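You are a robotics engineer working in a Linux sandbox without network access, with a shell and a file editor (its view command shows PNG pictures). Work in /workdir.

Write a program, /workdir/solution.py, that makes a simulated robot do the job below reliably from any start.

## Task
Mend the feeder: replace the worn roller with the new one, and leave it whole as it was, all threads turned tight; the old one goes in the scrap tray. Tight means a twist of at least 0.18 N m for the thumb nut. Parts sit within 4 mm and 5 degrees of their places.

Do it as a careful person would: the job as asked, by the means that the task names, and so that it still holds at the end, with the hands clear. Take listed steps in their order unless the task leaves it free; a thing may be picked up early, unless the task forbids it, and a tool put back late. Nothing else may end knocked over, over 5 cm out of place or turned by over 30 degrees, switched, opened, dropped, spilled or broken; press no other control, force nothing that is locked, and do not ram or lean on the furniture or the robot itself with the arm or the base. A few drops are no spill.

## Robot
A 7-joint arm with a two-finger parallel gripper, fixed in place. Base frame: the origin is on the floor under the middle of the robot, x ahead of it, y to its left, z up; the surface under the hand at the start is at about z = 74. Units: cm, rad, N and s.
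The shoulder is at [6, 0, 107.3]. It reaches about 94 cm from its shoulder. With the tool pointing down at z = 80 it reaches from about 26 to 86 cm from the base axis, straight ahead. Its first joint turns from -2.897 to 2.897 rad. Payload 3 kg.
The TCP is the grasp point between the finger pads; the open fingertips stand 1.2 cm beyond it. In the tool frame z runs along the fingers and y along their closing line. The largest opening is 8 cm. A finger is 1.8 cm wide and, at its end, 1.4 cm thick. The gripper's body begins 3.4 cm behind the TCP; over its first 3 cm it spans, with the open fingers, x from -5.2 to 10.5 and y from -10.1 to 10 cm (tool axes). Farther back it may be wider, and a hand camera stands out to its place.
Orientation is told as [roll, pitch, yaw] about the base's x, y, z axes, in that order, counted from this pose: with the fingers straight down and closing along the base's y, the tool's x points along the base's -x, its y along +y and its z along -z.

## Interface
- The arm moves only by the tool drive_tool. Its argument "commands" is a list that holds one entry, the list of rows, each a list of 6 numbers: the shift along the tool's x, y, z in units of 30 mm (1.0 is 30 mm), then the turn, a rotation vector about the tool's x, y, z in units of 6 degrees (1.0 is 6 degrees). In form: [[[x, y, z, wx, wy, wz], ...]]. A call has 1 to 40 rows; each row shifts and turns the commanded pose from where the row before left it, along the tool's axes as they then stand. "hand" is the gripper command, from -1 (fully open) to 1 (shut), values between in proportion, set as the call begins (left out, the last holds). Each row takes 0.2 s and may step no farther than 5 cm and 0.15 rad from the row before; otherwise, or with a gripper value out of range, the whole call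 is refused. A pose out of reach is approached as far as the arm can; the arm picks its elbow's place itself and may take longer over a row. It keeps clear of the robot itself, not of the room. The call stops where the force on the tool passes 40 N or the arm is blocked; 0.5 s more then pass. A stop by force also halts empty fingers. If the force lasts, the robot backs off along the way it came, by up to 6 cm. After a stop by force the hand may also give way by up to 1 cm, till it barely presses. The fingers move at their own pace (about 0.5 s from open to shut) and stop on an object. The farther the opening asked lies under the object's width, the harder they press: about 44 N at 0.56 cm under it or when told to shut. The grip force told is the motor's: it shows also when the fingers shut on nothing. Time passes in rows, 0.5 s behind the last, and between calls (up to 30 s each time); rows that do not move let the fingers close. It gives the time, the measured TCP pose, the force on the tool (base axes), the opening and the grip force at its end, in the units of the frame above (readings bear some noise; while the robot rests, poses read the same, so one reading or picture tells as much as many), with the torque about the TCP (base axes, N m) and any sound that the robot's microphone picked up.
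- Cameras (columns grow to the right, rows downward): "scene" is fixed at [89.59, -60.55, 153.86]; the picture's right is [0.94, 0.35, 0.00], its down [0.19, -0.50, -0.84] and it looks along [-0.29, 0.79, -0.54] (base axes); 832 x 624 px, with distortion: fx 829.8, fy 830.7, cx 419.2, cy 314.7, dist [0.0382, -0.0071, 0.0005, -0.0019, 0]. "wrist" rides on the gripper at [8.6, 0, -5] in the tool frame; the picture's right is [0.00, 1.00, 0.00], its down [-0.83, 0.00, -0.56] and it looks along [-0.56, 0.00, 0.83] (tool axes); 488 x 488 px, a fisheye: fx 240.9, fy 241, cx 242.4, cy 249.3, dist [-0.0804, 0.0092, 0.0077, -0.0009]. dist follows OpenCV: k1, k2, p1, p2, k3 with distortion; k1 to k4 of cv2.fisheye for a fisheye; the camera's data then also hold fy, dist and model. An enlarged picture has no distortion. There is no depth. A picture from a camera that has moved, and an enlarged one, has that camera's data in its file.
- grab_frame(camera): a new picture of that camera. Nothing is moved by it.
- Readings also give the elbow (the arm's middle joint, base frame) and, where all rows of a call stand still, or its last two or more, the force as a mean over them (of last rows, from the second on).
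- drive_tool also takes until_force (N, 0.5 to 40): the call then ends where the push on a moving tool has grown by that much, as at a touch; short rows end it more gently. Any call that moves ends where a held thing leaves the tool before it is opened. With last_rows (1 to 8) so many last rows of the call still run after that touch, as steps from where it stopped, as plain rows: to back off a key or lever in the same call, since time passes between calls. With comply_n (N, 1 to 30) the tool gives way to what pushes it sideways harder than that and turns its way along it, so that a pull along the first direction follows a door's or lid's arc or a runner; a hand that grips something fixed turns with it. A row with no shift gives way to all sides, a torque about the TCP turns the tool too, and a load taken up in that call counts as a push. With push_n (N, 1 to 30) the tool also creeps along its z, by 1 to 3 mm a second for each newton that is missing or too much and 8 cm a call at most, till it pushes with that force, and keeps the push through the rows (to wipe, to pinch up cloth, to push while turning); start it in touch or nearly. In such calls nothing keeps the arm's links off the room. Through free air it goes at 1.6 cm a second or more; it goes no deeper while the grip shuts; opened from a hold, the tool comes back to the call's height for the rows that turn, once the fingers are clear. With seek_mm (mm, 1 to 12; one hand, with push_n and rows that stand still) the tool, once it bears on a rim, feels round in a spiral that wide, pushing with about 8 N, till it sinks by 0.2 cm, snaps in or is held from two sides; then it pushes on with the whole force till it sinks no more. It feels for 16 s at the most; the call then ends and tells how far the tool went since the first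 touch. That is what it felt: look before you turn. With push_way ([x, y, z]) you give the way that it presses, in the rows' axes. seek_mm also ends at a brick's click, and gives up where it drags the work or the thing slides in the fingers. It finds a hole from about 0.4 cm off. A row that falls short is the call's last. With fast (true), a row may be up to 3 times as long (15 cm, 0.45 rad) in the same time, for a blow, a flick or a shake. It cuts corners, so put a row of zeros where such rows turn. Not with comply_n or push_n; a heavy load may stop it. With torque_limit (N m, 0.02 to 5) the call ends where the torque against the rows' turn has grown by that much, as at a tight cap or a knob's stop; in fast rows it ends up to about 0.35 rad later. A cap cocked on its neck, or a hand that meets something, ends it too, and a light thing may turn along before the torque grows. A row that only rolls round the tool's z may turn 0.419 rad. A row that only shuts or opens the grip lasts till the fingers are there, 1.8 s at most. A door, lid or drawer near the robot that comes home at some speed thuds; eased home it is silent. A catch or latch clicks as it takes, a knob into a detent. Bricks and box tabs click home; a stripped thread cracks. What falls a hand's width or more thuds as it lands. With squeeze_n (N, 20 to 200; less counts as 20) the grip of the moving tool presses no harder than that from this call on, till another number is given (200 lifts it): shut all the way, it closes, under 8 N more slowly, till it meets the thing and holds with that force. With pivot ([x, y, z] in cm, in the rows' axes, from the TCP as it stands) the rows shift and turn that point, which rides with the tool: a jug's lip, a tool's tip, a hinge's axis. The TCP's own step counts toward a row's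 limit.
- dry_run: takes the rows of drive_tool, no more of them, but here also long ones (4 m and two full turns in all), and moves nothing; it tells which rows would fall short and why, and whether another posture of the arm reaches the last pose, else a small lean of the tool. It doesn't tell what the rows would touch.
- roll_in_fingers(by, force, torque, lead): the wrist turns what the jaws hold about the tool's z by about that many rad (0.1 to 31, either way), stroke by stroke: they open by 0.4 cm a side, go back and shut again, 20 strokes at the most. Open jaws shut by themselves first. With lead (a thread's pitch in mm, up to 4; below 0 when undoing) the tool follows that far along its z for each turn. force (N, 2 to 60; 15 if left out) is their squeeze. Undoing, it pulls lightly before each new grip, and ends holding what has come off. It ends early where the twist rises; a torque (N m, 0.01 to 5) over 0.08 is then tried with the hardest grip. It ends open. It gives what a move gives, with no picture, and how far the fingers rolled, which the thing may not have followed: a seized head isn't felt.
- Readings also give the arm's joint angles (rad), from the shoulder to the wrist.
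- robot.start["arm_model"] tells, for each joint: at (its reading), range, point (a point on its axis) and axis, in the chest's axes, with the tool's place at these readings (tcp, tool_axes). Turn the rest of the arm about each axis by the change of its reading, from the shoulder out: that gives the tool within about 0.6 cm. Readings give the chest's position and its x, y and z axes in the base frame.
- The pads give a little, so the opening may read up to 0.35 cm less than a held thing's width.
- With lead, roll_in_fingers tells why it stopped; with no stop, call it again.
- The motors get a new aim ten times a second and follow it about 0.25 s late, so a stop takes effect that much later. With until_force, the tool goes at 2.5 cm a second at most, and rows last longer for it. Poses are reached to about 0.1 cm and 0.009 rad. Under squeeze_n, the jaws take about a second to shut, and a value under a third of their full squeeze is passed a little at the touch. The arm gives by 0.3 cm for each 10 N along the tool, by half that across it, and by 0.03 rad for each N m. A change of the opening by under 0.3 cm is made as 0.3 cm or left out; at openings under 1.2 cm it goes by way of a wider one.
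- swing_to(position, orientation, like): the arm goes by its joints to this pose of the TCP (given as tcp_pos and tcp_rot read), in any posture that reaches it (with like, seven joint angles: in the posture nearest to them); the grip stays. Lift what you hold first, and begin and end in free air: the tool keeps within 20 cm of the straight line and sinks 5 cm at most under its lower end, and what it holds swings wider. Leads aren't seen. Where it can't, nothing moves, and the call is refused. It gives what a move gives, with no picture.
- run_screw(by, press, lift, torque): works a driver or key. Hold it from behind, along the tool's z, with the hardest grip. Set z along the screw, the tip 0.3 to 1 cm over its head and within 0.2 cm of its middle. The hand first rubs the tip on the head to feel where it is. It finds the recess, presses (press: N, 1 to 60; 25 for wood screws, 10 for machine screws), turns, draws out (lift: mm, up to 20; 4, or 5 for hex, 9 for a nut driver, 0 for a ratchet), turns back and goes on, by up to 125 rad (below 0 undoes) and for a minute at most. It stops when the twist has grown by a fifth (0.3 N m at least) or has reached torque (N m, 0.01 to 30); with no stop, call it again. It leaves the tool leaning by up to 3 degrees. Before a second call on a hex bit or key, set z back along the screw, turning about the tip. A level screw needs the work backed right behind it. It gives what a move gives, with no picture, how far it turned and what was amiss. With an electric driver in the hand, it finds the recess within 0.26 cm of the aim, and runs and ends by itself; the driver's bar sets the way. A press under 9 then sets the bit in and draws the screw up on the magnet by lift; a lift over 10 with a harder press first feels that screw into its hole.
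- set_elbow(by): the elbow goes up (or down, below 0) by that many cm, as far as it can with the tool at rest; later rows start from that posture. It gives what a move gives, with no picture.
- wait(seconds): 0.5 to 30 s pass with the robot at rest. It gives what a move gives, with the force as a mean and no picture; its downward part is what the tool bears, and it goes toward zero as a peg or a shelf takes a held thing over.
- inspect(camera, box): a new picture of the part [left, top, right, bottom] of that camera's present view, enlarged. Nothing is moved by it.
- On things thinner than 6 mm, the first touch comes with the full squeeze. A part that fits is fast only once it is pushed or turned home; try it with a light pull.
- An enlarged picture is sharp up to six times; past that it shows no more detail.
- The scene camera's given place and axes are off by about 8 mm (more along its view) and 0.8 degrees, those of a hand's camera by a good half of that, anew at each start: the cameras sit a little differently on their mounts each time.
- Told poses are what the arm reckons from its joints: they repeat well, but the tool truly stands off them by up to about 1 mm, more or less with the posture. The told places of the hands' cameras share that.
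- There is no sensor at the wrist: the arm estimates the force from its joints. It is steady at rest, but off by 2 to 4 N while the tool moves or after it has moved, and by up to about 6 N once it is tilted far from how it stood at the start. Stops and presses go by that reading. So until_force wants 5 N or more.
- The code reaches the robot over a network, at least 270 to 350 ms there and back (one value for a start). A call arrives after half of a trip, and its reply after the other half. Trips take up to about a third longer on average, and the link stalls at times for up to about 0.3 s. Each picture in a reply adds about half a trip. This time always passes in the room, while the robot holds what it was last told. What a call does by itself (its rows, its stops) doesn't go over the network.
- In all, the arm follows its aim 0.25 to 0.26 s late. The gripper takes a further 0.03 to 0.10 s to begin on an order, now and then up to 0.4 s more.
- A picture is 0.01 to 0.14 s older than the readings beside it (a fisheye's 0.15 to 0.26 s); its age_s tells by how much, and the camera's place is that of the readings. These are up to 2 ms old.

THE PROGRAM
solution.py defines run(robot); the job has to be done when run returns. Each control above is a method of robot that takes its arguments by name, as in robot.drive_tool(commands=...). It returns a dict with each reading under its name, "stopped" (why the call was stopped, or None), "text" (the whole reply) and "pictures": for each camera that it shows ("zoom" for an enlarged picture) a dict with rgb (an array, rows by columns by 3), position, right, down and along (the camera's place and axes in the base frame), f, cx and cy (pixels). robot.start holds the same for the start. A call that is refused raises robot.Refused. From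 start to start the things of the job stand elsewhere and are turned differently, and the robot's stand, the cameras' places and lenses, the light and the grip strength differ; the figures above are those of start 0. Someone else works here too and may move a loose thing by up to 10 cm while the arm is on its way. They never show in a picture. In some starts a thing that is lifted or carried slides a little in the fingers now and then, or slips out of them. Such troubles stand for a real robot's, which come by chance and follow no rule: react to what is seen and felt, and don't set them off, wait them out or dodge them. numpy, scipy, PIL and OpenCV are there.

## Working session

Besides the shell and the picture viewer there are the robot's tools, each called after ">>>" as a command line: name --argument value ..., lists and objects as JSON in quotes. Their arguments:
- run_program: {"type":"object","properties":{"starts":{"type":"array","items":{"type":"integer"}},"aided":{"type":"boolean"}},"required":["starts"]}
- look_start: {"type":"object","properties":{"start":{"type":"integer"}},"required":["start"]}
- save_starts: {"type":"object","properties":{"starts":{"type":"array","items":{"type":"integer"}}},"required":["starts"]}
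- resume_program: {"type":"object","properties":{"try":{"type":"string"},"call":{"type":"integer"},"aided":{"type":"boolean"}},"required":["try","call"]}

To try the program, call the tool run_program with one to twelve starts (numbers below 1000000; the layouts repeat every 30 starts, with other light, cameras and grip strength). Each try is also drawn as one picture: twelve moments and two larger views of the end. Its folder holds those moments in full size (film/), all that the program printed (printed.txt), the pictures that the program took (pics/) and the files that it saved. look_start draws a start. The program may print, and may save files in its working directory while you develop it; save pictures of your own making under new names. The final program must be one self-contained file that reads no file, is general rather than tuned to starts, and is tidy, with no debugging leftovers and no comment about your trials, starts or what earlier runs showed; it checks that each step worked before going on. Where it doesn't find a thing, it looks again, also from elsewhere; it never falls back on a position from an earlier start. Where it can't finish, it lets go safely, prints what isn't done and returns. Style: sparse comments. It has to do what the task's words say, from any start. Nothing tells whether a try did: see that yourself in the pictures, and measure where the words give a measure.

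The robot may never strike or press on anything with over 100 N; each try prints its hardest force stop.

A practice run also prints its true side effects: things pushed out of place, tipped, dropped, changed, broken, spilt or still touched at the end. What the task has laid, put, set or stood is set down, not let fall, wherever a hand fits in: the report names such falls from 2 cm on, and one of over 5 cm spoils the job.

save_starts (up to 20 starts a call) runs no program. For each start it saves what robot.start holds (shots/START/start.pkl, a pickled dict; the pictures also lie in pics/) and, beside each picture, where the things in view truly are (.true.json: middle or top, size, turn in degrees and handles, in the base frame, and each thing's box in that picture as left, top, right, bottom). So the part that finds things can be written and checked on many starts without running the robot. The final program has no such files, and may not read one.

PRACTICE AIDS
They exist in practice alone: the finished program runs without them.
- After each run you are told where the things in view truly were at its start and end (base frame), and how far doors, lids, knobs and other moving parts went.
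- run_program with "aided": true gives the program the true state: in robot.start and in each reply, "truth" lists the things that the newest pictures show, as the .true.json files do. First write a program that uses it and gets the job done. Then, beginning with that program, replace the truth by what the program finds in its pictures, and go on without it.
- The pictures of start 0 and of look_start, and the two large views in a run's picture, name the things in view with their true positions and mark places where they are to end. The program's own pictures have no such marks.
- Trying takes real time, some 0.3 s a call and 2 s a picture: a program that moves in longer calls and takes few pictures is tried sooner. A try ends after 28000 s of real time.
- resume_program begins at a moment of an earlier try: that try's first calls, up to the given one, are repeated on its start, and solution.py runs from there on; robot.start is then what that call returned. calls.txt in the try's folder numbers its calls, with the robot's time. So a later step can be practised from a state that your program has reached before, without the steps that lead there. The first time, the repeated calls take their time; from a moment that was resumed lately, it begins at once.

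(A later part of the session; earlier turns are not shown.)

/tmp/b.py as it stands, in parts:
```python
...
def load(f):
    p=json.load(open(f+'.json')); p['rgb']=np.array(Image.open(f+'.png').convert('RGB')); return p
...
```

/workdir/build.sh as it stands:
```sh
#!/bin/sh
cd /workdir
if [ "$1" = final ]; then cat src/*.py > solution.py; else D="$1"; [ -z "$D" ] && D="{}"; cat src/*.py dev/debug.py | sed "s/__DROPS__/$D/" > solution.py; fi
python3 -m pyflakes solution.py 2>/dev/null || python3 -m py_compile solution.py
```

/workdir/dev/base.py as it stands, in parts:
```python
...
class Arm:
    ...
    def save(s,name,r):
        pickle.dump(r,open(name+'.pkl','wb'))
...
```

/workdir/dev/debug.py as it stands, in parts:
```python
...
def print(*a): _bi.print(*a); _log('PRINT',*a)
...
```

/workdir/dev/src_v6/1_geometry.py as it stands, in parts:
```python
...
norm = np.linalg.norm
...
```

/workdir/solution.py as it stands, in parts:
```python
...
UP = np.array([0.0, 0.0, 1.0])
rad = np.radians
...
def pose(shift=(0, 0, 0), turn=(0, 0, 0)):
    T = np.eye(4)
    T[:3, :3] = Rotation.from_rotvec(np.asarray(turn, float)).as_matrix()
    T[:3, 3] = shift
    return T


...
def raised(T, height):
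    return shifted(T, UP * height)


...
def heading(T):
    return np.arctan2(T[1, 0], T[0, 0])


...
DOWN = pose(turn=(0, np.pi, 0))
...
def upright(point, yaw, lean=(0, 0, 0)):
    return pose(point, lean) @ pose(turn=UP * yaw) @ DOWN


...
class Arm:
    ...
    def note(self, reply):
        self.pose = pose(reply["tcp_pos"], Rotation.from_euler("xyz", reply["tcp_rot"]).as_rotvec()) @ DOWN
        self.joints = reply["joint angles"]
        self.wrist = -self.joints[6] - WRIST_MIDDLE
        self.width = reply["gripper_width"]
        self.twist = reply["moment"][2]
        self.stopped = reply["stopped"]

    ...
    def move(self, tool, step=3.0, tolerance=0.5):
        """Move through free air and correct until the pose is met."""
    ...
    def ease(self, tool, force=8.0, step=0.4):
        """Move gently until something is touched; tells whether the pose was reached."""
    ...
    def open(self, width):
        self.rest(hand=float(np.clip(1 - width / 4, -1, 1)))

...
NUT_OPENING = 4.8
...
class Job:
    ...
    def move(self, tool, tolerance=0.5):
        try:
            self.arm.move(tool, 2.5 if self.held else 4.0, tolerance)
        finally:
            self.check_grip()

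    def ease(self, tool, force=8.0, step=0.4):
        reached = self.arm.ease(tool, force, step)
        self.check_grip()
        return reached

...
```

```bash
cd /workdir && cat src/*.py > solution.py && cat >> solution.py <<'E'


def run(robot):
    class R:
        start=dict(robot.drive_tool(commands=[[[0.0]*6]]),**{"chest position":[0,0,107.3],"arm_model":{"point":[[6,0,0]]}})
        def __getattr__(s,n): return getattr(robot,n)
    a=Arm(R())
    def nut():
        t=[t for t in robot.grab_frame(camera='wrist')['truth'] if t['name']=='thumb nut' and 'centre' in t]
        return t[0]
    n=nut(); print('end',n['yaw'],n['centre'])
    T=upright(np.array(n['centre'])+UP*0.5, heading(a.pose@DOWN)+rad(50))
    a.open(NUT_OPENING); a.move(raised(T,6),3,0.1); a.ease(T)
    for tq in (0.18,0.2,0.3,0.45):
        r=robot.roll_in_fingers(by=1.0,lead=1.25,force=40,torque=tq); a.note(r); a.aim=a.pose
        print(tq,r['stopped'],[l for l in r['text'].splitlines() if 'rolled' in l],nut()['yaw'])
        a.open(NUT_OPENING); a.move(T,3,0.1)
    a.move(raised(T,6))
E
cp solution.py dev/tight_test2.py; for s in 311 532 446 510; do tail -1 runs/059_start$s/calls.txt; done
```

```text
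391 1102.6 s drive_tool
305 910.5 s drive_tool
254 852.9 s drive_tool
263 919.7 s drive_tool
```

>>> resume_program --try "059_start311" --call 392 --aided true

```text
refused: call: 1 to 391 in that try
```

>>> resume_program --try "059_start532" --call 305 --aided true

```text
start 532: the program ran to its end; ended at 992 s after 24 calls; force stops 0; side effects: none; picture: runs/063_start532/film.png
truly, at the start (base frame, cm): new roller middle [55.0, 45.2, 76.0], turned -97.0 degrees; pressure bar middle [71.5, 35.0, 82.5], turned -90.0 degrees; thumb nut middle [71.5, 26.2, 83.2], turned -90.0 degrees; worn roller middle [71.5, 34.5, 78.5], turned -90.0 degrees; scrap tray top [85.2, 8.6, 74.4], turned -81.0 degrees
truly, at the end (base frame, cm): new roller middle [71.5, 34.5, 78.5], turned -90.0 degrees; pressure bar middle [71.5, 35.1, 82.5], turned -90.0 degrees; thumb nut middle [71.5, 26.2, 83.2], turned 167.0 degrees; worn roller middle [85.0, 8.7, 76.4], turned -81.0 degrees; scrap tray top [85.3, 8.6, 74.4], turned -81.0 degrees; scrap tray middle [85.3, 8.6, 75.7], turned -81.0 degrees; leaflet middle [94.9, 42.6, 87.3], turned -92.0 degrees; roller cradle middle [67.9, 56.5, 75.8], turned -62.0 degrees
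end 169.0 [71.5, 26.2, 83.2]
0.18 the twist at the wrist rose to the torque asked for ['fingers rolled: 0.0'] 170.0
0.2 the twist at the wrist rose to the torque asked for ['fingers rolled: 0.0'] 170.0
0.3 the twist at the wrist rose to the torque asked for ['fingers rolled: 0.227'] 169.0
0.45 None ['fingers rolled: 0.995'] 167.0
```

>>> resume_program --try "059_start446" --call 255 --aided true

```text
refused: call: 1 to 254 in that try
```

>>> resume_program --try "059_start510" --call 263 --aided true

```text
start 510: the program ran to its end; ended at 996 s after 23 calls; force stops 0; side effects: none; picture: runs/064_start510/film.png
truly, at the start (base frame, cm): new roller middle [37.9, 50.6, 76.0], turned 139.0 degrees; pressure bar middle [61.2, 47.0, 82.5], turned -45.0 degrees; thumb nut middle [67.4, 40.8, 83.2], turned -45.0 degrees; worn roller middle [61.5, 46.7, 78.5], turned -45.0 degrees; scrap tray top [75.3, 23.8, 74.4], turned -66.0 degrees; scrap tray middle [75.3, 23.8, 75.7], turned -66.0 degrees
truly, at the end (base frame, cm): new roller middle [61.5, 46.6, 78.5], turned -45.0 degrees; pressure bar middle [61.2, 47.1, 82.5], turned -45.0 degrees; thumb nut middle [67.4, 40.8, 83.2], turned -89.0 degrees; worn roller middle [75.6, 23.9, 76.4], turned -66.0 degrees; scrap tray top [75.3, 23.7, 74.4], turned -66.0 degrees; scrap tray middle [75.3, 23.7, 75.7], turned -66.0 degrees; leaflet middle [79.2, 65.5, 87.3], turned -44.0 degrees; roller cradle middle [42.7, 64.7, 75.8], turned -79.0 degrees
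end -85.0 [67.4, 40.8, 83.2]
0.18 the twist at the wrist rose to the torque asked for ['fingers rolled: 0.0'] -78.0
0.2 the twist at the wrist rose to the torque asked for ['fingers rolled: 0.017'] -77.0
0.3 the twist at the wrist rose to the torque asked for ['fingers rolled: 0.175'] -86.0
0.45 the twist at the wrist rose to the torque asked for ['fingers rolled: 0.262'] -89.0
```

>>> resume_program --try "059_start311" --call 391 --aided true

```text
start 311: the program ran to its end; ended at 1166 s after 28 calls; force stops 0; side effects: none; picture: runs/065_start311/film.png
truly, at the start (base frame, cm): new roller middle [8.7, 55.4, 76.0], turned 137.0 degrees; pressure bar middle [10.0, 71.5, 82.5], turned 0.0 degrees; thumb nut middle [18.8, 71.5, 83.2], turned 0.0 degrees; worn roller middle [10.5, 71.5, 78.5], turned 0.0 degrees; scrap tray top [35.7, 63.7, 74.4], turned -9.0 degrees; roller cradle middle [-8.9, 63.2, 75.8], turned -24.0 degrees
truly, at the end (base frame, cm): new roller middle [10.3, 71.5, 78.5], turned 0.0 degrees; pressure bar middle [10.1, 71.5, 82.5], turned 0.0 degrees; thumb nut middle [18.8, 71.5, 83.2], turned -50.0 degrees; worn roller middle [35.6, 63.6, 76.4], turned -8.0 degrees; scrap tray top [35.7, 63.8, 74.4], turned -9.0 degrees; leaflet middle [14.0, 93.4, 87.3], turned 4.0 degrees; scrap tray middle [35.7, 63.8, 75.7], turned -9.0 degrees; roller cradle middle [-8.9, 63.2, 75.8], turned -24.0 degrees
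end -49.0 [18.8, 71.5, 83.2]
0.18 the twist at the wrist rose to the torque asked for ['fingers rolled: 0.192'] -50.0
0.2 the twist at the wrist rose to the torque asked for ['fingers rolled: 0.0'] -50.0
0.3 None ['fingers rolled: 0.995'] -50.0
0.45 None ['fingers rolled: 0.995'] -50.0
```

>>> resume_program --try "059_start513" --call 368 --aided true

```text
start 513: the program ran to its end; ended at 1188 s after 27 calls; force stops 0; side effects: none; picture: runs/066_start513/film.png
truly, at the start (base frame, cm): new roller middle [76.4, 4.0, 76.0], turned 178.0 degrees; pressure bar middle [71.5, -10.0, 82.5], turned -90.0 degrees; thumb nut middle [71.5, -18.8, 83.2], turned -90.0 degrees; worn roller middle [71.5, -10.5, 78.5], turned -90.0 degrees; scrap tray top [74.0, -40.7, 74.4], turned -59.0 degrees
truly, at the end (base frame, cm): new roller middle [71.5, -10.5, 78.5], turned -90.0 degrees; pressure bar middle [71.6, -10.0, 82.5], turned -90.0 degrees; thumb nut middle [71.5, -18.8, 83.2], turned -125.0 degrees; worn roller middle [74.3, -40.7, 76.4], turned -59.0 degrees; scrap tray top [74.0, -40.6, 74.4], turned -59.0 degrees; scrap tray middle [74.0, -40.6, 75.7], turned -59.0 degrees; leaflet middle [97.9, -9.5, 87.3], turned -90.0 degrees; roller cradle middle [74.6, 18.5, 75.8], turned -110.0 degrees
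end -124.0 [71.5, -18.8, 83.2]
0.18 the twist at the wrist rose to the torque asked for ['fingers rolled: 0.017'] -124.0
0.2 the twist at the wrist rose to the torque asked for ['fingers rolled: 0.175'] -124.0
0.3 the twist at the wrist rose to the torque asked for ['fingers rolled: 0.175'] -124.0
0.45 None ['fingers rolled: 0.995'] -125.0
```

```bash
cd /workdir && ./build.sh final && cmp solution.py dev/final_v6.py && echo same
```

```text
same
```

>>> run_program --starts '[600,601,602,603,604,605,606,607,608,609,610,611]'

```text
start 600: the program ran to its end; ended at 1032 s after 334 calls; force stops 0; side effects: none; picture: runs/067_start600/film.png
truly, at the start (base frame, cm): new roller middle [37.9, 50.6, 76.0], turned 139.0 degrees; pressure bar middle [61.2, 47.0, 82.5], turned -45.0 degrees; thumb nut middle [67.4, 40.8, 83.2], turned -45.0 degrees; worn roller middle [61.5, 46.7, 78.5], turned -45.0 degrees; scrap tray top [75.3, 23.8, 74.4], turned -66.0 degrees
truly, at the end (base frame, cm): new roller middle [61.5, 46.6, 78.5], turned -45.0 degrees; pressure bar middle [61.2, 47.0, 82.5], turned -45.0 degrees; thumb nut middle [67.4, 40.8, 83.2], turned -80.0 degrees; worn roller middle [75.4, 23.8, 76.4], turned -66.0 degrees; scrap tray top [75.2, 23.8, 74.4], turned -66.0 degrees; leaflet middle [79.2, 65.5, 87.3], turned -44.0 degrees; roller cradle middle [42.7, 64.7, 75.8], turned -79.0 degrees
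Trying to lay the worn roller in the scrap tray: the worn roller slipped out of the fingers.
Trying to put the pressure bar back: the bar slipped out of the fingers.
The feeder is mended.

start 601: the program ran to its end; ended at 848 s after 272 calls; force stops 0; side effects: none; picture: runs/067_start601/film.png
truly, at the start (base frame, cm): new roller middle [46.0, 39.7, 76.0], turned -25.0 degrees; pressure bar middle [57.6, 57.6, 82.5], turned -45.0 degrees; thumb nut middle [63.9, 51.4, 83.2], turned -45.0 degrees; worn roller middle [58.0, 57.3, 78.5], turned -45.0 degrees; scrap tray top [73.9, 36.6, 74.4], turned -77.0 degrees; roller cradle middle [38.9, 65.8, 75.8], turned -28.0 degrees
truly, at the end (base frame, cm): new roller middle [58.1, 57.2, 78.5], turned -45.0 degrees; pressure bar middle [57.6, 57.7, 82.5], turned -45.0 degrees; thumb nut middle [63.9, 51.4, 83.2], turned -78.0 degrees; worn roller middle [73.8, 36.6, 76.4], turned -78.0 degrees; scrap tray top [73.9, 36.7, 74.4], turned -77.0 degrees; roller cradle middle [38.9, 65.8, 75.8], turned -28.0 degrees; leaflet middle [77.4, 73.8, 87.3], turned -42.0 degrees
The feeder is mended.

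start 602: the program ran to its end; ended at 934 s after 341 calls; force stops 0; side effects: none; picture: runs/067_start602/film.png
truly, at the start (base frame, cm): new roller middle [38.4, 47.4, 76.0], turned -26.0 degrees; pressure bar middle [57.6, 50.6, 82.5], turned -45.0 degrees; thumb nut middle [63.9, 44.3, 83.2], turned -45.0 degrees; worn roller middle [58.0, 50.2, 78.5], turned -45.0 degrees; scrap tray top [75.5, 38.1, 74.4], turned -29.0 degrees
truly, at the end (base frame, cm): new roller middle [58.0, 50.2, 78.5], turned -45.0 degrees; pressure bar middle [57.7, 50.6, 82.5], turned -45.0 degrees; thumb nut middle [63.9, 38.7, 75.8], turned -177.0 degrees; worn roller middle [75.9, 38.4, 76.4], turned -28.0 degrees; scrap tray top [75.7, 38.1, 74.4], turned -28.0 degrees; roller cradle middle [43.9, 70.4, 75.8], turned -54.0 degrees; leaflet middle [82.5, 60.3, 87.3], turned -43.0 degrees
Trying to take the thumb nut off: the nut slipped out of the fingers.
Trying to fit the new roller: the new roller slipped out of the fingers.
Trying to screw the thumb nut on tight: the hand cannot get at the nut.
Trying to screw the thumb nut on tight: the hand cannot get at the nut.
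Trying to screw the thumb nut on tight: the hand cannot get at the nut.
Trying to screw the thumb nut on tight: the hand cannot get at the nut.
Trying to screw the thumb nut on tight: the hand cannot get at the nut.
Trying to screw the thumb nut on tight: the hand cannot get at the nut.
Not done: screw the thumb nut on tight.

start 603: the program ran to its end; ended at 1053 s after 375 calls; force stops 0; side effects: none; picture: runs/067_start603/film.png
truly, at the start (base frame, cm): new roller middle [76.4, 4.0, 76.0], turned 178.0 degrees; pressure bar middle [71.5, -10.0, 82.5], turned -90.0 degrees; thumb nut middle [71.5, -18.8, 83.2], turned -90.0 degrees; worn roller middle [71.5, -10.5, 78.5], turned -90.0 degrees; scrap tray top [74.0, -40.7, 74.4], turned -59.0 degrees
truly, at the end (base frame, cm): new roller middle [71.6, -10.5, 78.5], turned -90.0 degrees; pressure bar middle [71.6, -10.0, 82.5], turned -90.0 degrees; thumb nut middle [71.5, -18.8, 83.2], turned 167.0 degrees; worn roller middle [74.1, -40.7, 76.4], turned -59.0 degrees; scrap tray top [74.0, -40.6, 74.4], turned -59.0 degrees; leaflet middle [97.9, -9.5, 87.3], turned -90.0 degrees; roller cradle middle [74.6, 18.5, 75.8], turned -110.0 degrees
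Trying to fit the new roller: the new roller slipped out of the fingers.
The feeder is mended.

start 604: the program ran to its end; ended at 928 s after 312 calls; force stops 0; side effects: none; picture: runs/067_start604/film.png
truly, at the start (base frame, cm): new roller middle [45.8, 49.7, 76.0], turned -177.0 degrees; pressure bar middle [61.2, 54.1, 82.5], turned -45.0 degrees; thumb nut middle [67.4, 47.9, 83.2], turned -45.0 degrees; worn roller middle [61.5, 53.7, 78.5], turned -45.0 degrees; scrap tray top [75.1, 32.1, 74.4], turned -23.0 degrees
truly, at the end (base frame, cm): new roller middle [61.5, 53.8, 78.5], turned -45.0 degrees; pressure bar middle [61.2, 54.1, 82.5], turned -45.0 degrees; thumb nut middle [67.4, 47.9, 83.2], turned -44.0 degrees; worn roller middle [75.0, 32.0, 76.4], turned -23.0 degrees; scrap tray top [75.0, 32.1, 74.4], turned -23.0 degrees; leaflet middle [71.4, 74.8, 87.3], turned -50.0 degrees; roller cradle middle [48.1, 74.5, 75.8], turned -45.0 degrees
The feeder is mended.

start 605: the program ran to its end; ended at 923 s after 318 calls; force stops 0; side effects: none; picture: runs/067_start605/film.png
truly, at the start (base frame, cm): new roller middle [48.3, 44.7, 76.0], turned -49.0 degrees; pressure bar middle [61.2, 54.1, 82.5], turned -45.0 degrees; thumb nut middle [67.4, 47.9, 83.2], turned -45.0 degrees; worn roller middle [61.5, 53.7, 78.5], turned -45.0 degrees; scrap tray top [76.8, 31.3, 74.4], turned -42.0 degrees
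truly, at the end (base frame, cm): new roller middle [61.4, 53.9, 78.5], turned -45.0 degrees; pressure bar middle [61.1, 54.2, 82.5], turned -45.0 degrees; thumb nut middle [67.4, 47.9, 83.2], turned -47.0 degrees; worn roller middle [76.8, 31.3, 76.4], turned -42.0 degrees; scrap tray top [76.8, 31.3, 74.4], turned -42.0 degrees; leaflet middle [79.8, 65.7, 87.3], turned -45.0 degrees; roller cradle middle [43.5, 70.8, 75.8], turned -30.0 degrees
The feeder is mended.

start 606: the program ran to its end; ended at 902 s after 285 calls; force stops 0; side effects: none; picture: runs/067_start606/film.png
truly, at the start (base frame, cm): new roller middle [61.7, 8.1, 76.0], turned -169.0 degrees; pressure bar middle [71.5, -5.0, 82.5], turned -90.0 degrees; thumb nut middle [71.5, -13.8, 83.2], turned -90.0 degrees; worn roller middle [71.5, -5.5, 78.5], turned -90.0 degrees; scrap tray top [64.0, -30.0, 74.4], turned -53.0 degrees; scrap tray middle [64.0, -30.0, 75.7], turned -53.0 degrees
truly, at the end (base frame, cm): new roller middle [71.5, -5.6, 78.5], turned -90.0 degrees; pressure bar middle [71.5, -4.9, 82.5], turned -90.0 degrees; thumb nut middle [71.5, -13.8, 83.2], turned -137.0 degrees; worn roller middle [63.8, -30.2, 76.4], turned 127.0 degrees; scrap tray top [64.0, -30.1, 74.4], turned -53.0 degrees; leaflet middle [91.8, -2.6, 87.3], turned -89.0 degrees; roller cradle middle [64.6, 21.3, 75.8], turned -84.0 degrees
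Trying to fit the new roller: the new roller slipped out of the fingers.
The feeder is mended.

start 607: the program ran to its end; ended at 935 s after 290 calls; force stops 0; side effects: none; picture: runs/067_start607/film.png
truly, at the start (base frame, cm): new roller middle [26.1, 63.1, 76.0], turned -108.0 degrees; pressure bar middle [47.0, 61.2, 82.5], turned -45.0 degrees; thumb nut middle [53.2, 54.9, 83.2], turned -45.0 degrees; worn roller middle [47.4, 60.8, 78.5], turned -45.0 degrees; scrap tray top [59.4, 39.7, 74.4], turned -67.0 degrees; scrap tray middle [59.4, 39.7, 75.7], turned -67.0 degrees; roller cradle middle [33.8, 76.9, 75.8], turned -22.0 degrees
truly, at the end (base frame, cm): new roller middle [47.4, 60.8, 78.5], turned -45.0 degrees; pressure bar middle [47.0, 61.2, 82.5], turned -45.0 degrees; thumb nut middle [53.2, 54.9, 83.2], turned 108.0 degrees; worn roller middle [59.6, 39.7, 76.4], turned -67.0 degrees; scrap tray top [59.3, 39.7, 74.4], turned -67.0 degrees; leaflet middle [64.8, 75.8, 87.3], turned -55.0 degrees; roller cradle middle [33.8, 76.9, 75.8], turned -22.0 degrees
The feeder is mended.

start 608: the program ran to its end; ended at 1059 s after 321 calls; force stops 1, the hardest at 40 N; side effects: none; picture: runs/067_start608/film.png
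truly, at the start (base frame, cm): new roller middle [31.8, 55.2, 76.0], turned -89.0 degrees; pressure bar middle [54.1, 54.1, 82.5], turned -45.0 degrees; thumb nut middle [60.3, 47.9, 83.2], turned -45.0 degrees; worn roller middle [54.4, 53.7, 78.5], turned -45.0 degrees; scrap tray top [60.3, 31.6, 74.4], turned -66.0 degrees; scrap tray middle [60.3, 31.6, 75.7], turned -66.0 degrees
truly, at the end (base frame, cm): new roller middle [54.4, 53.7, 78.5], turned -45.0 degrees; pressure bar middle [54.1, 54.1, 82.5], turned -45.0 degrees; thumb nut middle [60.3, 47.9, 83.2], turned -70.0 degrees; worn roller middle [60.2, 31.4, 76.4], turned -66.0 degrees; scrap tray top [60.3, 31.7, 74.4], turned -66.0 degrees; leaflet middle [65.8, 73.9, 87.3], turned -41.0 degrees; roller cradle middle [35.0, 70.3, 75.8], turned -36.0 degrees; scrap tray middle [60.3, 31.7, 75.7], turned -66.0 degrees
Trying to take the pressure bar off: the bar slipped out of the fingers.
Trying to put the pressure bar back: the bar slipped out of the fingers.
The feeder is mended.

start 609: the program ran to its end; ended at 945 s after 299 calls; force stops 0; side effects: none; picture: runs/067_start609/film.png
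truly, at the start (base frame, cm): new roller middle [70.7, 24.4, 76.0], turned 13.0 degrees; pressure bar middle [71.5, 5.0, 82.5], turned -90.0 degrees; thumb nut middle [71.5, -3.8, 83.2], turned -90.0 degrees; worn roller middle [71.5, 4.5, 78.5], turned -90.0 degrees; scrap tray top [67.8, -23.0, 74.4], turned -86.0 degrees
truly, at the end (base frame, cm): new roller middle [71.5, 4.5, 78.5], turned -90.0 degrees; pressure bar middle [71.5, 5.1, 82.5], turned -90.0 degrees; thumb nut middle [71.5, -3.8, 83.2], turned -98.0 degrees; worn roller middle [68.0, -23.1, 76.4], turned -86.0 degrees; scrap tray top [67.9, -23.0, 74.4], turned -86.0 degrees; leaflet middle [94.3, -4.8, 87.3], turned -94.0 degrees; roller cradle middle [78.7, 30.3, 75.8], turned -56.0 degrees
Trying to take the thumb nut off: the nut slipped out of the fingers.
The feeder is mended.

start 610: the program ran to its end; ended at 746 s after 258 calls; force stops 0; side effects: none; picture: runs/067_start610/film.png
truly, at the start (base frame, cm): new roller middle [88.0, 24.8, 76.0], turned -85.0 degrees; pressure bar middle [71.5, -5.0, 82.5], turned -90.0 degrees; thumb nut middle [71.5, -13.8, 83.2], turned -90.0 degrees; worn roller middle [71.5, -5.5, 78.5], turned -90.0 degrees; scrap tray top [76.0, -31.7, 74.4], turned -78.0 degrees
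truly, at the end (base frame, cm): new roller middle [94.0, 26.2, 76.0], turned 72.0 degrees; pressure bar middle [50.6, 0.9, 75.6], turned -90.0 degrees; thumb nut middle [58.4, -14.0, 74.9], turned -105.0 degrees; worn roller middle [76.3, -31.9, 76.4], turned -78.0 degrees; scrap tray top [76.0, -31.7, 74.4], turned -78.0 degrees; roller cradle middle [62.9, 11.4, 75.8], turned -100.0 degrees; leaflet middle [97.3, -5.8, 87.3], turned -88.0 degrees
Trying to fit the new roller: the hand cannot get at the new roller.
Trying to fit the new roller: the hand cannot get at the new roller.
Trying to fit the new roller: the hand cannot get at the new roller.
Trying to fit the new roller: the hand cannot get at the new roller.
Trying to fit the new roller: the hand cannot get at the new roller.
Trying to fit the new roller: the hand cannot get at the new roller.
Not done: fit the new roller; put the pressure bar back; screw the thumb nut on tight.

start 611: the program ran to its end; ended at 961 s after 313 calls; force stops 0; side effects: none; picture: runs/067_start611/film.png
truly, at the start (base frame, cm): new roller middle [8.7, 55.4, 76.0], turned 137.0 degrees; pressure bar middle [10.0, 71.5, 82.5], turned 0.0 degrees; thumb nut middle [18.8, 71.5, 83.2], turned 0.0 degrees; worn roller middle [10.5, 71.5, 78.5], turned 0.0 degrees; scrap tray top [35.7, 63.7, 74.4], turned -9.0 degrees; roller cradle middle [-8.9, 63.2, 75.8], turned -24.0 degrees
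truly, at the end (base frame, cm): new roller middle [10.5, 71.5, 78.5], turned 0.0 degrees; pressure bar middle [10.0, 71.6, 82.5], turned 0.0 degrees; thumb nut middle [18.8, 71.5, 83.2], turned -101.0 degrees; worn roller middle [35.7, 63.5, 76.4], turned -9.0 degrees; scrap tray top [35.7, 63.8, 74.4], turned -9.0 degrees; roller cradle middle [-8.9, 63.2, 75.8], turned -24.0 degrees; leaflet middle [14.0, 93.4, 87.3], turned 4.0 degrees
Trying to fit the new roller: the new roller slipped out of the fingers.
The feeder is mended.
```

View /workdir/runs/067_start610/film.png

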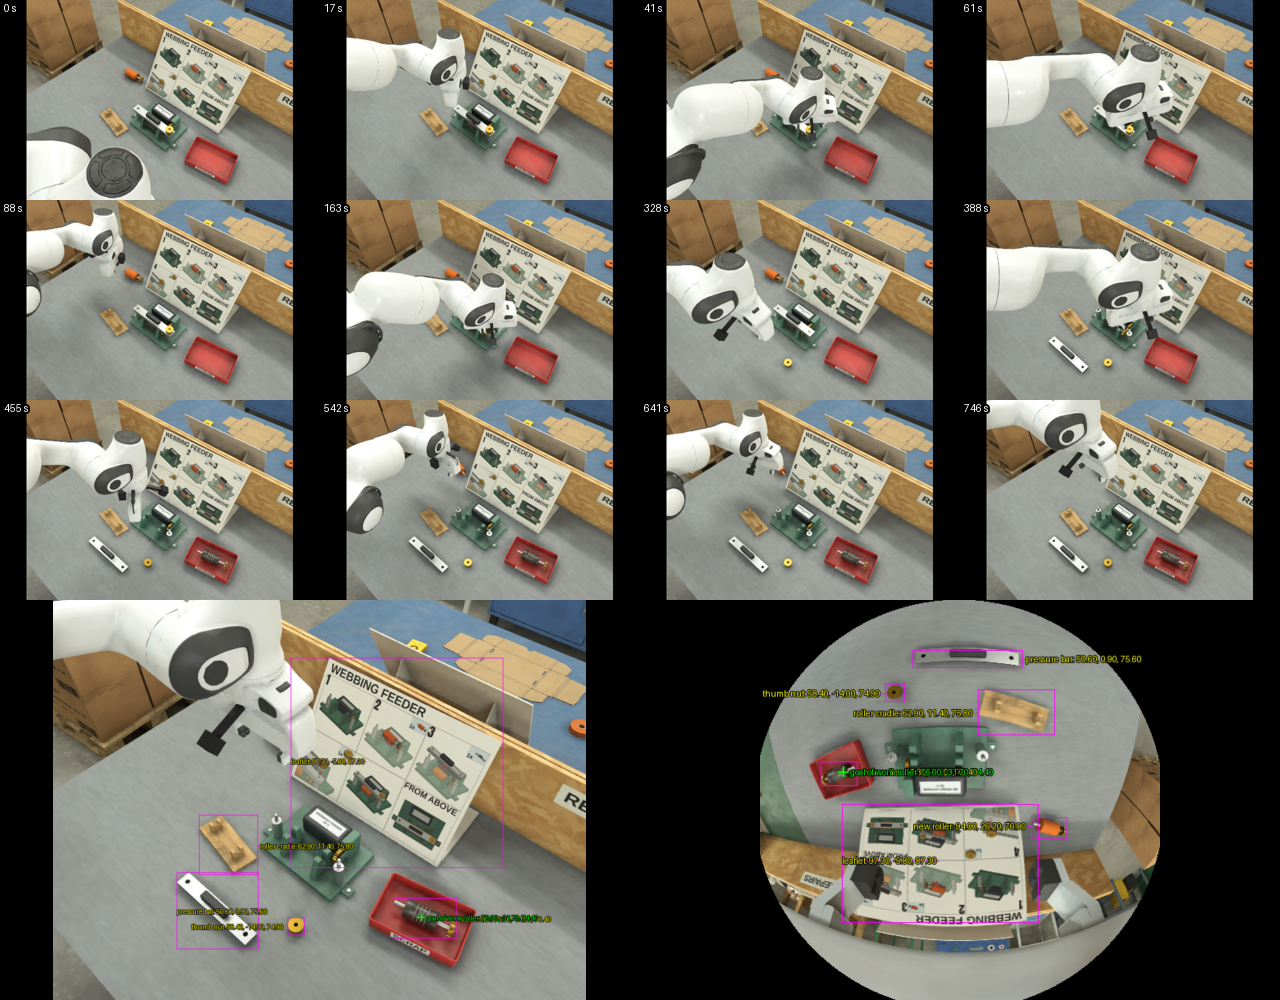

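View /workdir/runs/067_start602/film.png

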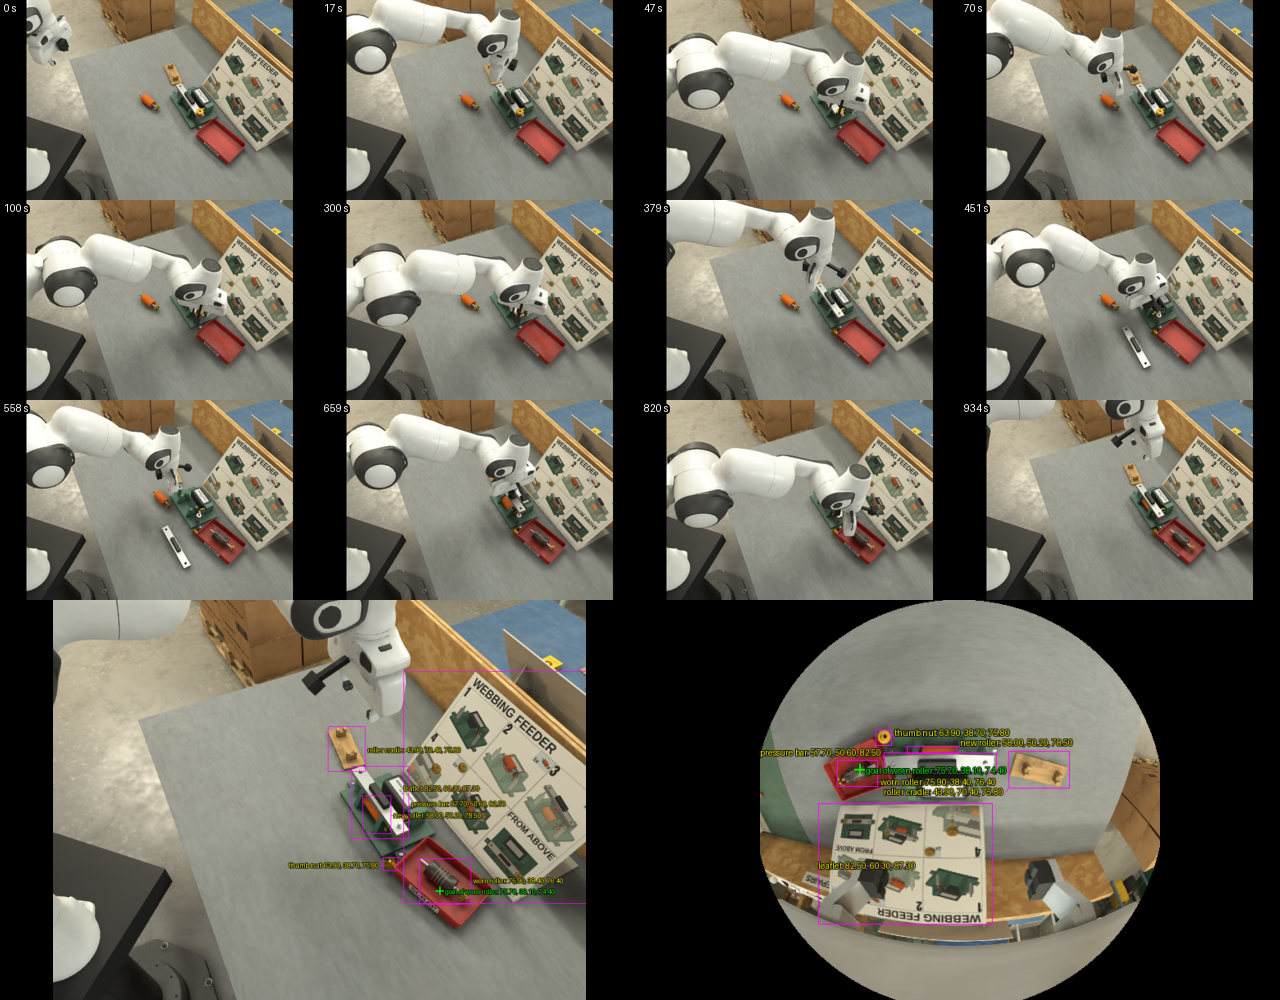

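```bash
cd /workdir && cp dev/tight_test2.py solution.py; for s in 604 605 608 609; do tail -1 runs/067_start$s/calls.txt; done
```

```text
312 928.3 s drive_tool
318 922.5 s drive_tool
321 1058.9 s drive_tool
299 944.8 s drive_tool
```

>>> resume_program --try "067_start604" --call 312 --aided true

```text
start 604: the program ran to its end; ended at 1011 s after 26 calls; force stops 0; side effects: none; picture: runs/068_start604/film.png
truly, at the start (base frame, cm): new roller middle [45.8, 49.7, 76.0], turned -177.0 degrees; pressure bar middle [61.2, 54.1, 82.5], turned -45.0 degrees; thumb nut middle [67.4, 47.9, 83.2], turned -45.0 degrees; worn roller middle [61.5, 53.7, 78.5], turned -45.0 degrees; scrap tray top [75.1, 32.1, 74.4], turned -23.0 degrees
truly, at the end (base frame, cm): new roller middle [61.5, 53.8, 78.5], turned -45.0 degrees; pressure bar middle [61.2, 54.1, 82.5], turned -45.0 degrees; thumb nut middle [67.4, 47.9, 83.2], turned -45.0 degrees; worn roller middle [75.0, 32.0, 76.4], turned -23.0 degrees; scrap tray top [75.0, 32.1, 74.4], turned -23.0 degrees; scrap tray middle [75.0, 32.1, 75.7], turned -23.0 degrees; leaflet middle [71.4, 74.8, 87.3], turned -50.0 degrees; roller cradle middle [48.1, 74.5, 75.8], turned -45.0 degrees
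end -44.0 [67.4, 47.9, 83.2]
0.18 the twist at the wrist rose to the torque asked for ['fingers rolled: 0.035'] -44.0
0.2 the twist at the wrist rose to the torque asked for ['fingers rolled: 0.017'] -45.0
0.3 the twist at the wrist rose to the torque asked for ['fingers rolled: 0.017'] -45.0
0.45 None ['fingers rolled: 0.995'] -45.0
```

>>> resume_program --try "067_start605" --call 318 --aided true

```text
start 605: the program ran to its end; ended at 993 s after 22 calls; force stops 0; side effects: none; picture: runs/069_start605/film.png
truly, at the start (base frame, cm): new roller middle [48.3, 44.7, 76.0], turned -49.0 degrees; pressure bar middle [61.2, 54.1, 82.5], turned -45.0 degrees; thumb nut middle [67.4, 47.9, 83.2], turned -45.0 degrees; worn roller middle [61.5, 53.7, 78.5], turned -45.0 degrees; scrap tray top [76.8, 31.3, 74.4], turned -42.0 degrees
truly, at the end (base frame, cm): new roller middle [61.4, 53.9, 78.5], turned -45.0 degrees; pressure bar middle [61.1, 54.2, 82.5], turned -45.0 degrees; thumb nut middle [67.4, 47.9, 83.2], turned -45.0 degrees; worn roller middle [76.8, 31.3, 76.4], turned -42.0 degrees; scrap tray top [76.8, 31.3, 74.4], turned -42.0 degrees; leaflet middle [79.8, 65.7, 87.3], turned -45.0 degrees; scrap tray middle [76.8, 31.3, 75.7], turned -42.0 degrees; roller cradle middle [43.5, 70.8, 75.8], turned -30.0 degrees
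end -47.0 [67.4, 47.9, 83.2]
0.18 the twist at the wrist rose to the torque asked for ['fingers rolled: 0.035'] -43.0
0.2 the twist at the wrist rose to the torque asked for ['fingers rolled: 0.035'] -43.0
0.3 the twist at the wrist rose to the torque asked for ['fingers rolled: 0.017'] -44.0
0.45 the twist at the wrist rose to the torque asked for ['fingers rolled: 0.035'] -45.0
```

>>> resume_program --try "067_start608" --call 321 --aided true

```text
start 608: the program ran to its end; ended at 1135 s after 26 calls; force stops 1, the hardest at 40 N; side effects: none; picture: runs/070_start608/film.png
truly, at the start (base frame, cm): new roller middle [31.8, 55.2, 76.0], turned -89.0 degrees; pressure bar middle [54.1, 54.1, 82.5], turned -45.0 degrees; thumb nut middle [60.3, 47.9, 83.2], turned -45.0 degrees; worn roller middle [54.4, 53.7, 78.5], turned -45.0 degrees; scrap tray top [60.3, 31.6, 74.4], turned -66.0 degrees; scrap tray middle [60.3, 31.6, 75.7], turned -66.0 degrees
truly, at the end (base frame, cm): new roller middle [54.4, 53.7, 78.5], turned -45.0 degrees; pressure bar middle [54.1, 54.1, 82.5], turned -45.0 degrees; thumb nut middle [60.3, 47.9, 83.2], turned -74.0 degrees; worn roller middle [60.2, 31.4, 76.4], turned -66.0 degrees; scrap tray top [60.3, 31.7, 74.4], turned -66.0 degrees; scrap tray middle [60.3, 31.7, 75.7], turned -66.0 degrees; leaflet middle [65.8, 73.9, 87.3], turned -41.0 degrees; roller cradle middle [35.0, 70.3, 75.8], turned -36.0 degrees
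end -70.0 [60.3, 47.9, 83.2]
0.18 the twist at the wrist rose to the torque asked for ['fingers rolled: 0.0'] -72.0
0.2 the twist at the wrist rose to the torque asked for ['fingers rolled: 0.017'] -72.0
0.3 the twist at the wrist rose to the torque asked for ['fingers rolled: 0.017'] -72.0
0.45 the twist at the wrist rose to the torque asked for ['fingers rolled: 0.017'] -74.0
```

>>> resume_program --try "067_start609" --call 299 --aided true

```text
start 609: the program ran to its end; ended at 1023 s after 24 calls; force stops 0; side effects: none; picture: runs/071_start609/film.png
truly, at the start (base frame, cm): new roller middle [70.7, 24.4, 76.0], turned 13.0 degrees; pressure bar middle [71.5, 5.0, 82.5], turned -90.0 degrees; thumb nut middle [71.5, -3.8, 83.2], turned -90.0 degrees; worn roller middle [71.5, 4.5, 78.5], turned -90.0 degrees; scrap tray top [67.8, -23.0, 74.4], turned -86.0 degrees
truly, at the end (base frame, cm): new roller middle [71.5, 4.5, 78.5], turned -90.0 degrees; pressure bar middle [71.5, 5.1, 82.5], turned -90.0 degrees; thumb nut middle [71.5, -3.8, 83.2], turned -102.0 degrees; worn roller middle [68.0, -23.1, 76.4], turned -86.0 degrees; scrap tray top [67.9, -23.0, 74.4], turned -86.0 degrees; leaflet middle [94.3, -4.8, 87.3], turned -94.0 degrees; scrap tray middle [67.9, -23.0, 75.7], turned -86.0 degrees; roller cradle middle [78.7, 30.3, 75.8], turned -56.0 degrees
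end -98.0 [71.5, -3.8, 83.2]
0.18 the twist at the wrist rose to the torque asked for ['fingers rolled: 0.035'] -93.0
0.2 the twist at the wrist rose to the torque asked for ['fingers rolled: 0.035'] -95.0
0.3 the twist at the wrist rose to the torque asked for ['fingers rolled: 0.14'] -93.0
0.45 the twist at the wrist rose to the torque asked for ['fingers rolled: 0.175'] -102.0
```

```bash
cd /workdir && cp dev/final_v6.py solution.py; python3 - <<'E'
import json,glob
d='runs/067_start610/pics/'
names=sorted(n.split('/')[-1][:-4] for n in glob.glob(d+'*_wrist.png'))
for n in names:
    if 140<=int(n[:3])<=200:
        j=json.load(open(d+n+'.json')); print(n,j['position'],j['along'])
E
awk '{c=substr($4,1,1); printf "%s", c} END{print ""}' runs/067_start610/calls.txt | fold -w 100
```

```text
144_wrist [77.86, -38.48, 87.66] [-0.0983, 0.4615, -0.8817]
145_wrist [77.85, -38.48, 87.65] [-0.0983, 0.4616, -0.8817]
149_wrist [58.07, -0.86, 115.94] [0.5655, -0.0025, -0.8248]
151_wrist [61.11, 19.7, 107.1] [0.368, -0.4292, -0.8248]
153_wrist [43.13, -4.85, 104.94] [0.5619, 0.0023, -0.8272]
155_wrist [62.47, -28.34, 106.93] [0.2816, 0.4855, -0.8276]
157_wrist [69.9, -10.97, 105.0] [-0.3955, 0.3975, -0.8281]
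161_wrist [75.08, 24.45, 82.39] [0.8823, 0.0687, -0.4658]
165_wrist [58.04, -0.92, 115.93] [0.5683, 0.0036, -0.8228]
167_wrist [61.23, 19.81, 106.98] [0.3641, -0.4359, -0.8231]
170_wrist [43.19, -4.91, 104.95] [0.5641, 0.0035, -0.8257]
172_wrist [62.55, -28.35, 107.0] [0.2823, 0.4883, -0.8258]
174_wrist [69.93, -10.81, 105.01] [-0.3977, 0.3943, -0.8284]
176_wrist [88.84, 21.69, 93.04] [-0.561, -0.0047, -0.8278]
178_wrist [82.1, 11.22, 92.94] [-0.0985, 0.5534, -0.8271]
180_wrist [72.08, 18.89, 92.98] [0.5307, 0.1943, -0.825]
182_wrist [74.4, 31.8, 92.98] [0.2836, -0.4854, -0.8271]
187_wrist [58.2, -0.94, 116.11] [0.5625, 0.0053, -0.8269]
189_wrist [61.07, 19.77, 107.12] [0.3636, -0.4272, -0.8278]
191_wrist [43.18, -4.93, 105.0] [0.5666, 0.0037, -0.824]
193_wrist [62.61, -28.23, 106.96] [0.2822, 0.4874, -0.8263]
195_wrist [69.93, -10.88, 104.99] [-0.3971, 0.3948, -0.8285]
198_wrist [88.87, 21.61, 92.91] [-0.5638, -0.0059, -0.8259]
200_wrist [82.11, 11.16, 92.95] [-0.0992, 0.5499, -0.8293]
dsgdgdgdgdgdgdgdgddgdgdgdgdgdgdgdgdgdddgdgdrgdrgdrgddddgddgdddddgddgdgdgdgdgdddddddgddgdddddgddgdgdg
dgdgdddddddgdddgdddddggddgdgdgdgdgddgddsgdgdgdgdgdgdgdgdgddsgdgdgdgdgdgdgdgdgddsgdgdgdgdgdgdgdgdgdds
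gdgdgdgdgdgdgdgdgddsgdgdgdgdgdgdgdgdgddsgdgdgdgdgdgdgdgdgd
```

```bash
cd /workdir && python3 - <<'E'
from PIL import Image
d='runs/067_start610/pics/'
names=['157_wrist','161_wrist']
ims=[Image.open(d+n+'.png') for n in names]
import glob
d2='runs/067_start602/pics/'
n2=sorted(glob.glob(d2+'*_wrist.png'))
print([n[-13:-10] for n in n2[-16:]])
ims+=[Image.open(n2[-2]),Image.open(n2[-4])]
o=Image.new('RGB',(976,976))
for k,i in enumerate(ims):o.paste(i,(488*(k%2),488*(k//2)))
o.save('dev/m.png')
E
```

```text
['342', '344', '346', '349', '351', '353', '355', '359', '361', '363', '365', '367', '370', '372', '374', '376']
```

View /workdir/dev/m.png

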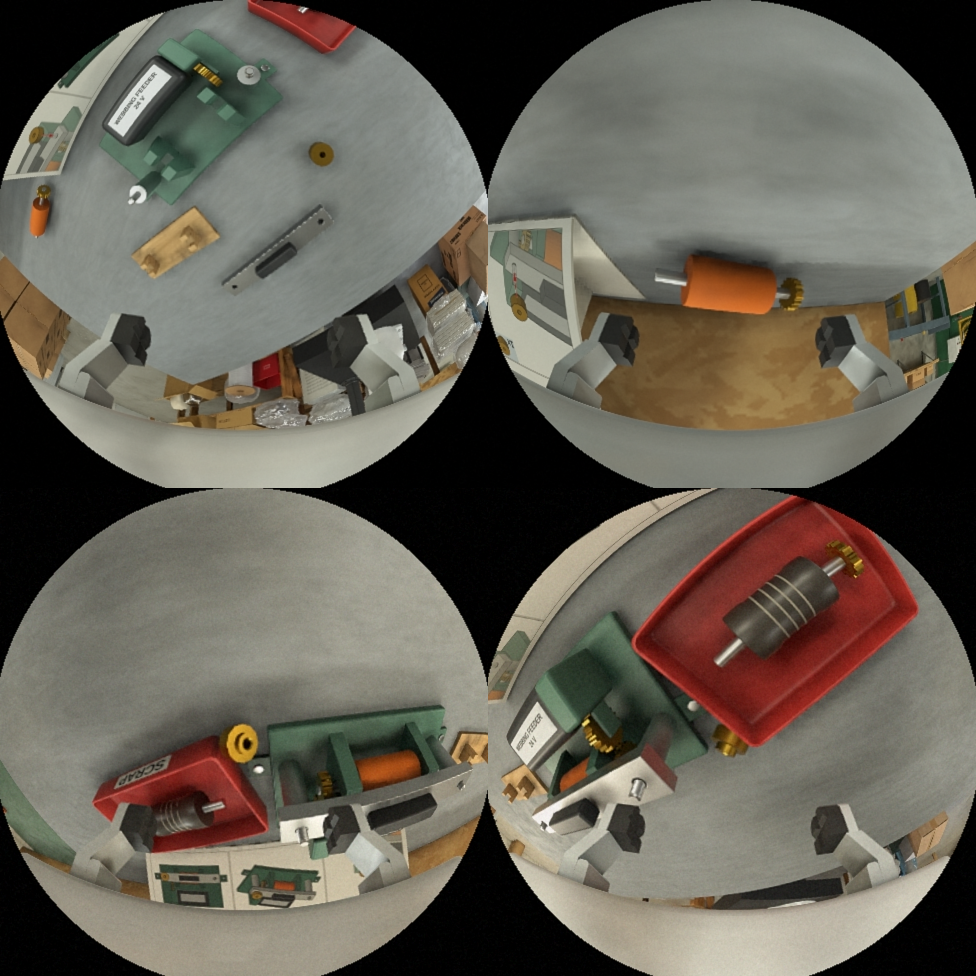

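```bash
cd /workdir && sed -n 1,40p dev/lib.py; grep -n "^def \|^class " src/3_vision.py; python3 - <<'E'
import json,glob,numpy as np
for n in range(30):
    t=json.load(open(f'shots/{n}/pics/000_scene.true.json'))
    t=t if isinstance(t,list) else t.get('things',t)
    for x in t:
        if x['name']=='new roller':
            c=np.array(x['centre']); print(n,round(np.linalg.norm(c-(6,0,107.3))),end='; ')
E
```

```text
import glob,pickle,sys,os,re,time
for f in sorted(glob.glob('/workdir/src/*.py')): exec(compile(open(f).read(),f,'exec'))
sys.path.insert(0,'/workdir/dev')
from mont import mont
CAM=np.eye(4); CAM[:3]=np.c_[[0,1,0],[-0.8269,0,-0.5622],[-0.5622,0,0.8269],[8.55,0,-5.0]]
def ldview(f,mount=None,width=8.0):
    r=pickle.load(open(f,'rb')); p=list(r['pictures'].values())[0]
    v=View(p,mount); v.truth={t['name']:t for t in r.get('truth',[]) if 'centre' in t}
    if 'wrist' in r['pictures']: v.cover=[(hand_parts(width),v.told@inv(CAM))]
    return v
def true_feeder(t):
    c=np.array(t['centre'][:2]); y=rad(t['yaw']); Rm=np.array([[np.cos(y),np.sin(y)],[-np.sin(y),np.cos(y)]])
    q=np.round(Rm@c*2)/2; c2=Rm.T@q
    assert norm(c2-c)<0.1,(c,c2)
    return on_bench(*c2,y)
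def placed(parts,T):
    return [Part(carry(T,p.corners),p.colour,p.weight) for p in parts]
def draw(view,things,scale=3,crop=None,matches=False):
    im=cv2.resize(view.lens['rgb'][:,:,::-1],None,fx=scale,fy=scale,interpolation=cv2.INTER_CUBIC)
    for parts,T in things:
        eye=carry(inv(T),view.camera[:3,3])
        for p in parts:
            pts,_=p.outline(eye,2.0/view.lens['f'])
            if not len(pts): continue
            w=carry(T,pts); ok=~view.hidden(w,things,p)
            for x,y in view.project(w[ok]): cv2.circle(im,(int((x+.5)*scale*16-8),int((y+.5)*scale*16-8)),12,(255,0,255),-1,cv2.LINE_AA,4)
    if crop is not None: im=im[int(crop[1]*scale):int(crop[3]*scale),int(crop[0]*scale):int(crop[2]*scale)]
    return im
def whole(): return WHOLE_FEEDER
np.set_printoptions(suppress=True,linewidth=200)
def ldv(run,n):
    d=pickle.load(open(glob.glob(f'/workdir/runs/{run}/v{n:03d}.pkl')[0],'rb')); p=list(d['pictures'].values())[0]
    v=View(p,d['mount'],[(hand_parts(round(d['width'],1)),d['pose'])]) if 'wrist' in d['pictures'] else View(p)
    v.d=d; v.places=d['places']; v.things=lambda *w:[(SOLIDS[k],T) for k,T in d['places'].items() if k not in w]
    return v
def show(items,cols=3,scale=1.3,over=True,out='/workdir/dev/m.png'):
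    ims=[]
    for run,n in items:
        v=ldv(run,n); ims.append(draw(v,[(MODELS[k],T) for k,T in v.places.items()] if over else [],scale))
    mont(ims,out,cols,labels=[f'{r[-9:]} {n}' for r,n in items])
9:def first(pair):
13:def ramp(x, zero, one):
17:def likeness(rgb, colour, white):
52:class View:
154:def match_edges(view, parts, T, reach, others):
194:def fit(views, parts, guess, sway, reaches=(8, 5, 3, 2, 2), others=(), axes=np.eye(4), calibrate=False):
232:def peaks(field, radius, count):
239:def patches(view, name, things, count):
250:def best_shift(view, parts, colour, T, shifts, things):
283:def flat_shifts(reach, step):
287:def candidates(view, name, parts, things=(), count=4):
299:def resemblance(view, name, T, things):
303:def evidence(views, name, T, share, things):
310:def confirm(views, name, guess, things):
318:def spot(view, name, things):
324:def shown(view, name, T, things):
328:def agreement(views, cue, points, things):
344:def suspects(views, name, cue, feeder, things):
361:def attitudes(views, name, cue, point, things, count=4):
392:def twins(name, T):
399:def locate(views, name, guesses, things):
418:def board_guess(views, feeder):
0 68; 1 64; 2 65; 3 77; 4 71; 5 69; 6 64; 7 73; 8 69; 9 76; 10 91; 11 64; 12 79; 13 63; 14 81; 15 62; 16 87; 17 60; 18 74; 19 78; 20 67; 21 84; 22 74; 23 79; 24 65; 25 74; 26 69; 27 71; 28 93; 29 80; 
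```

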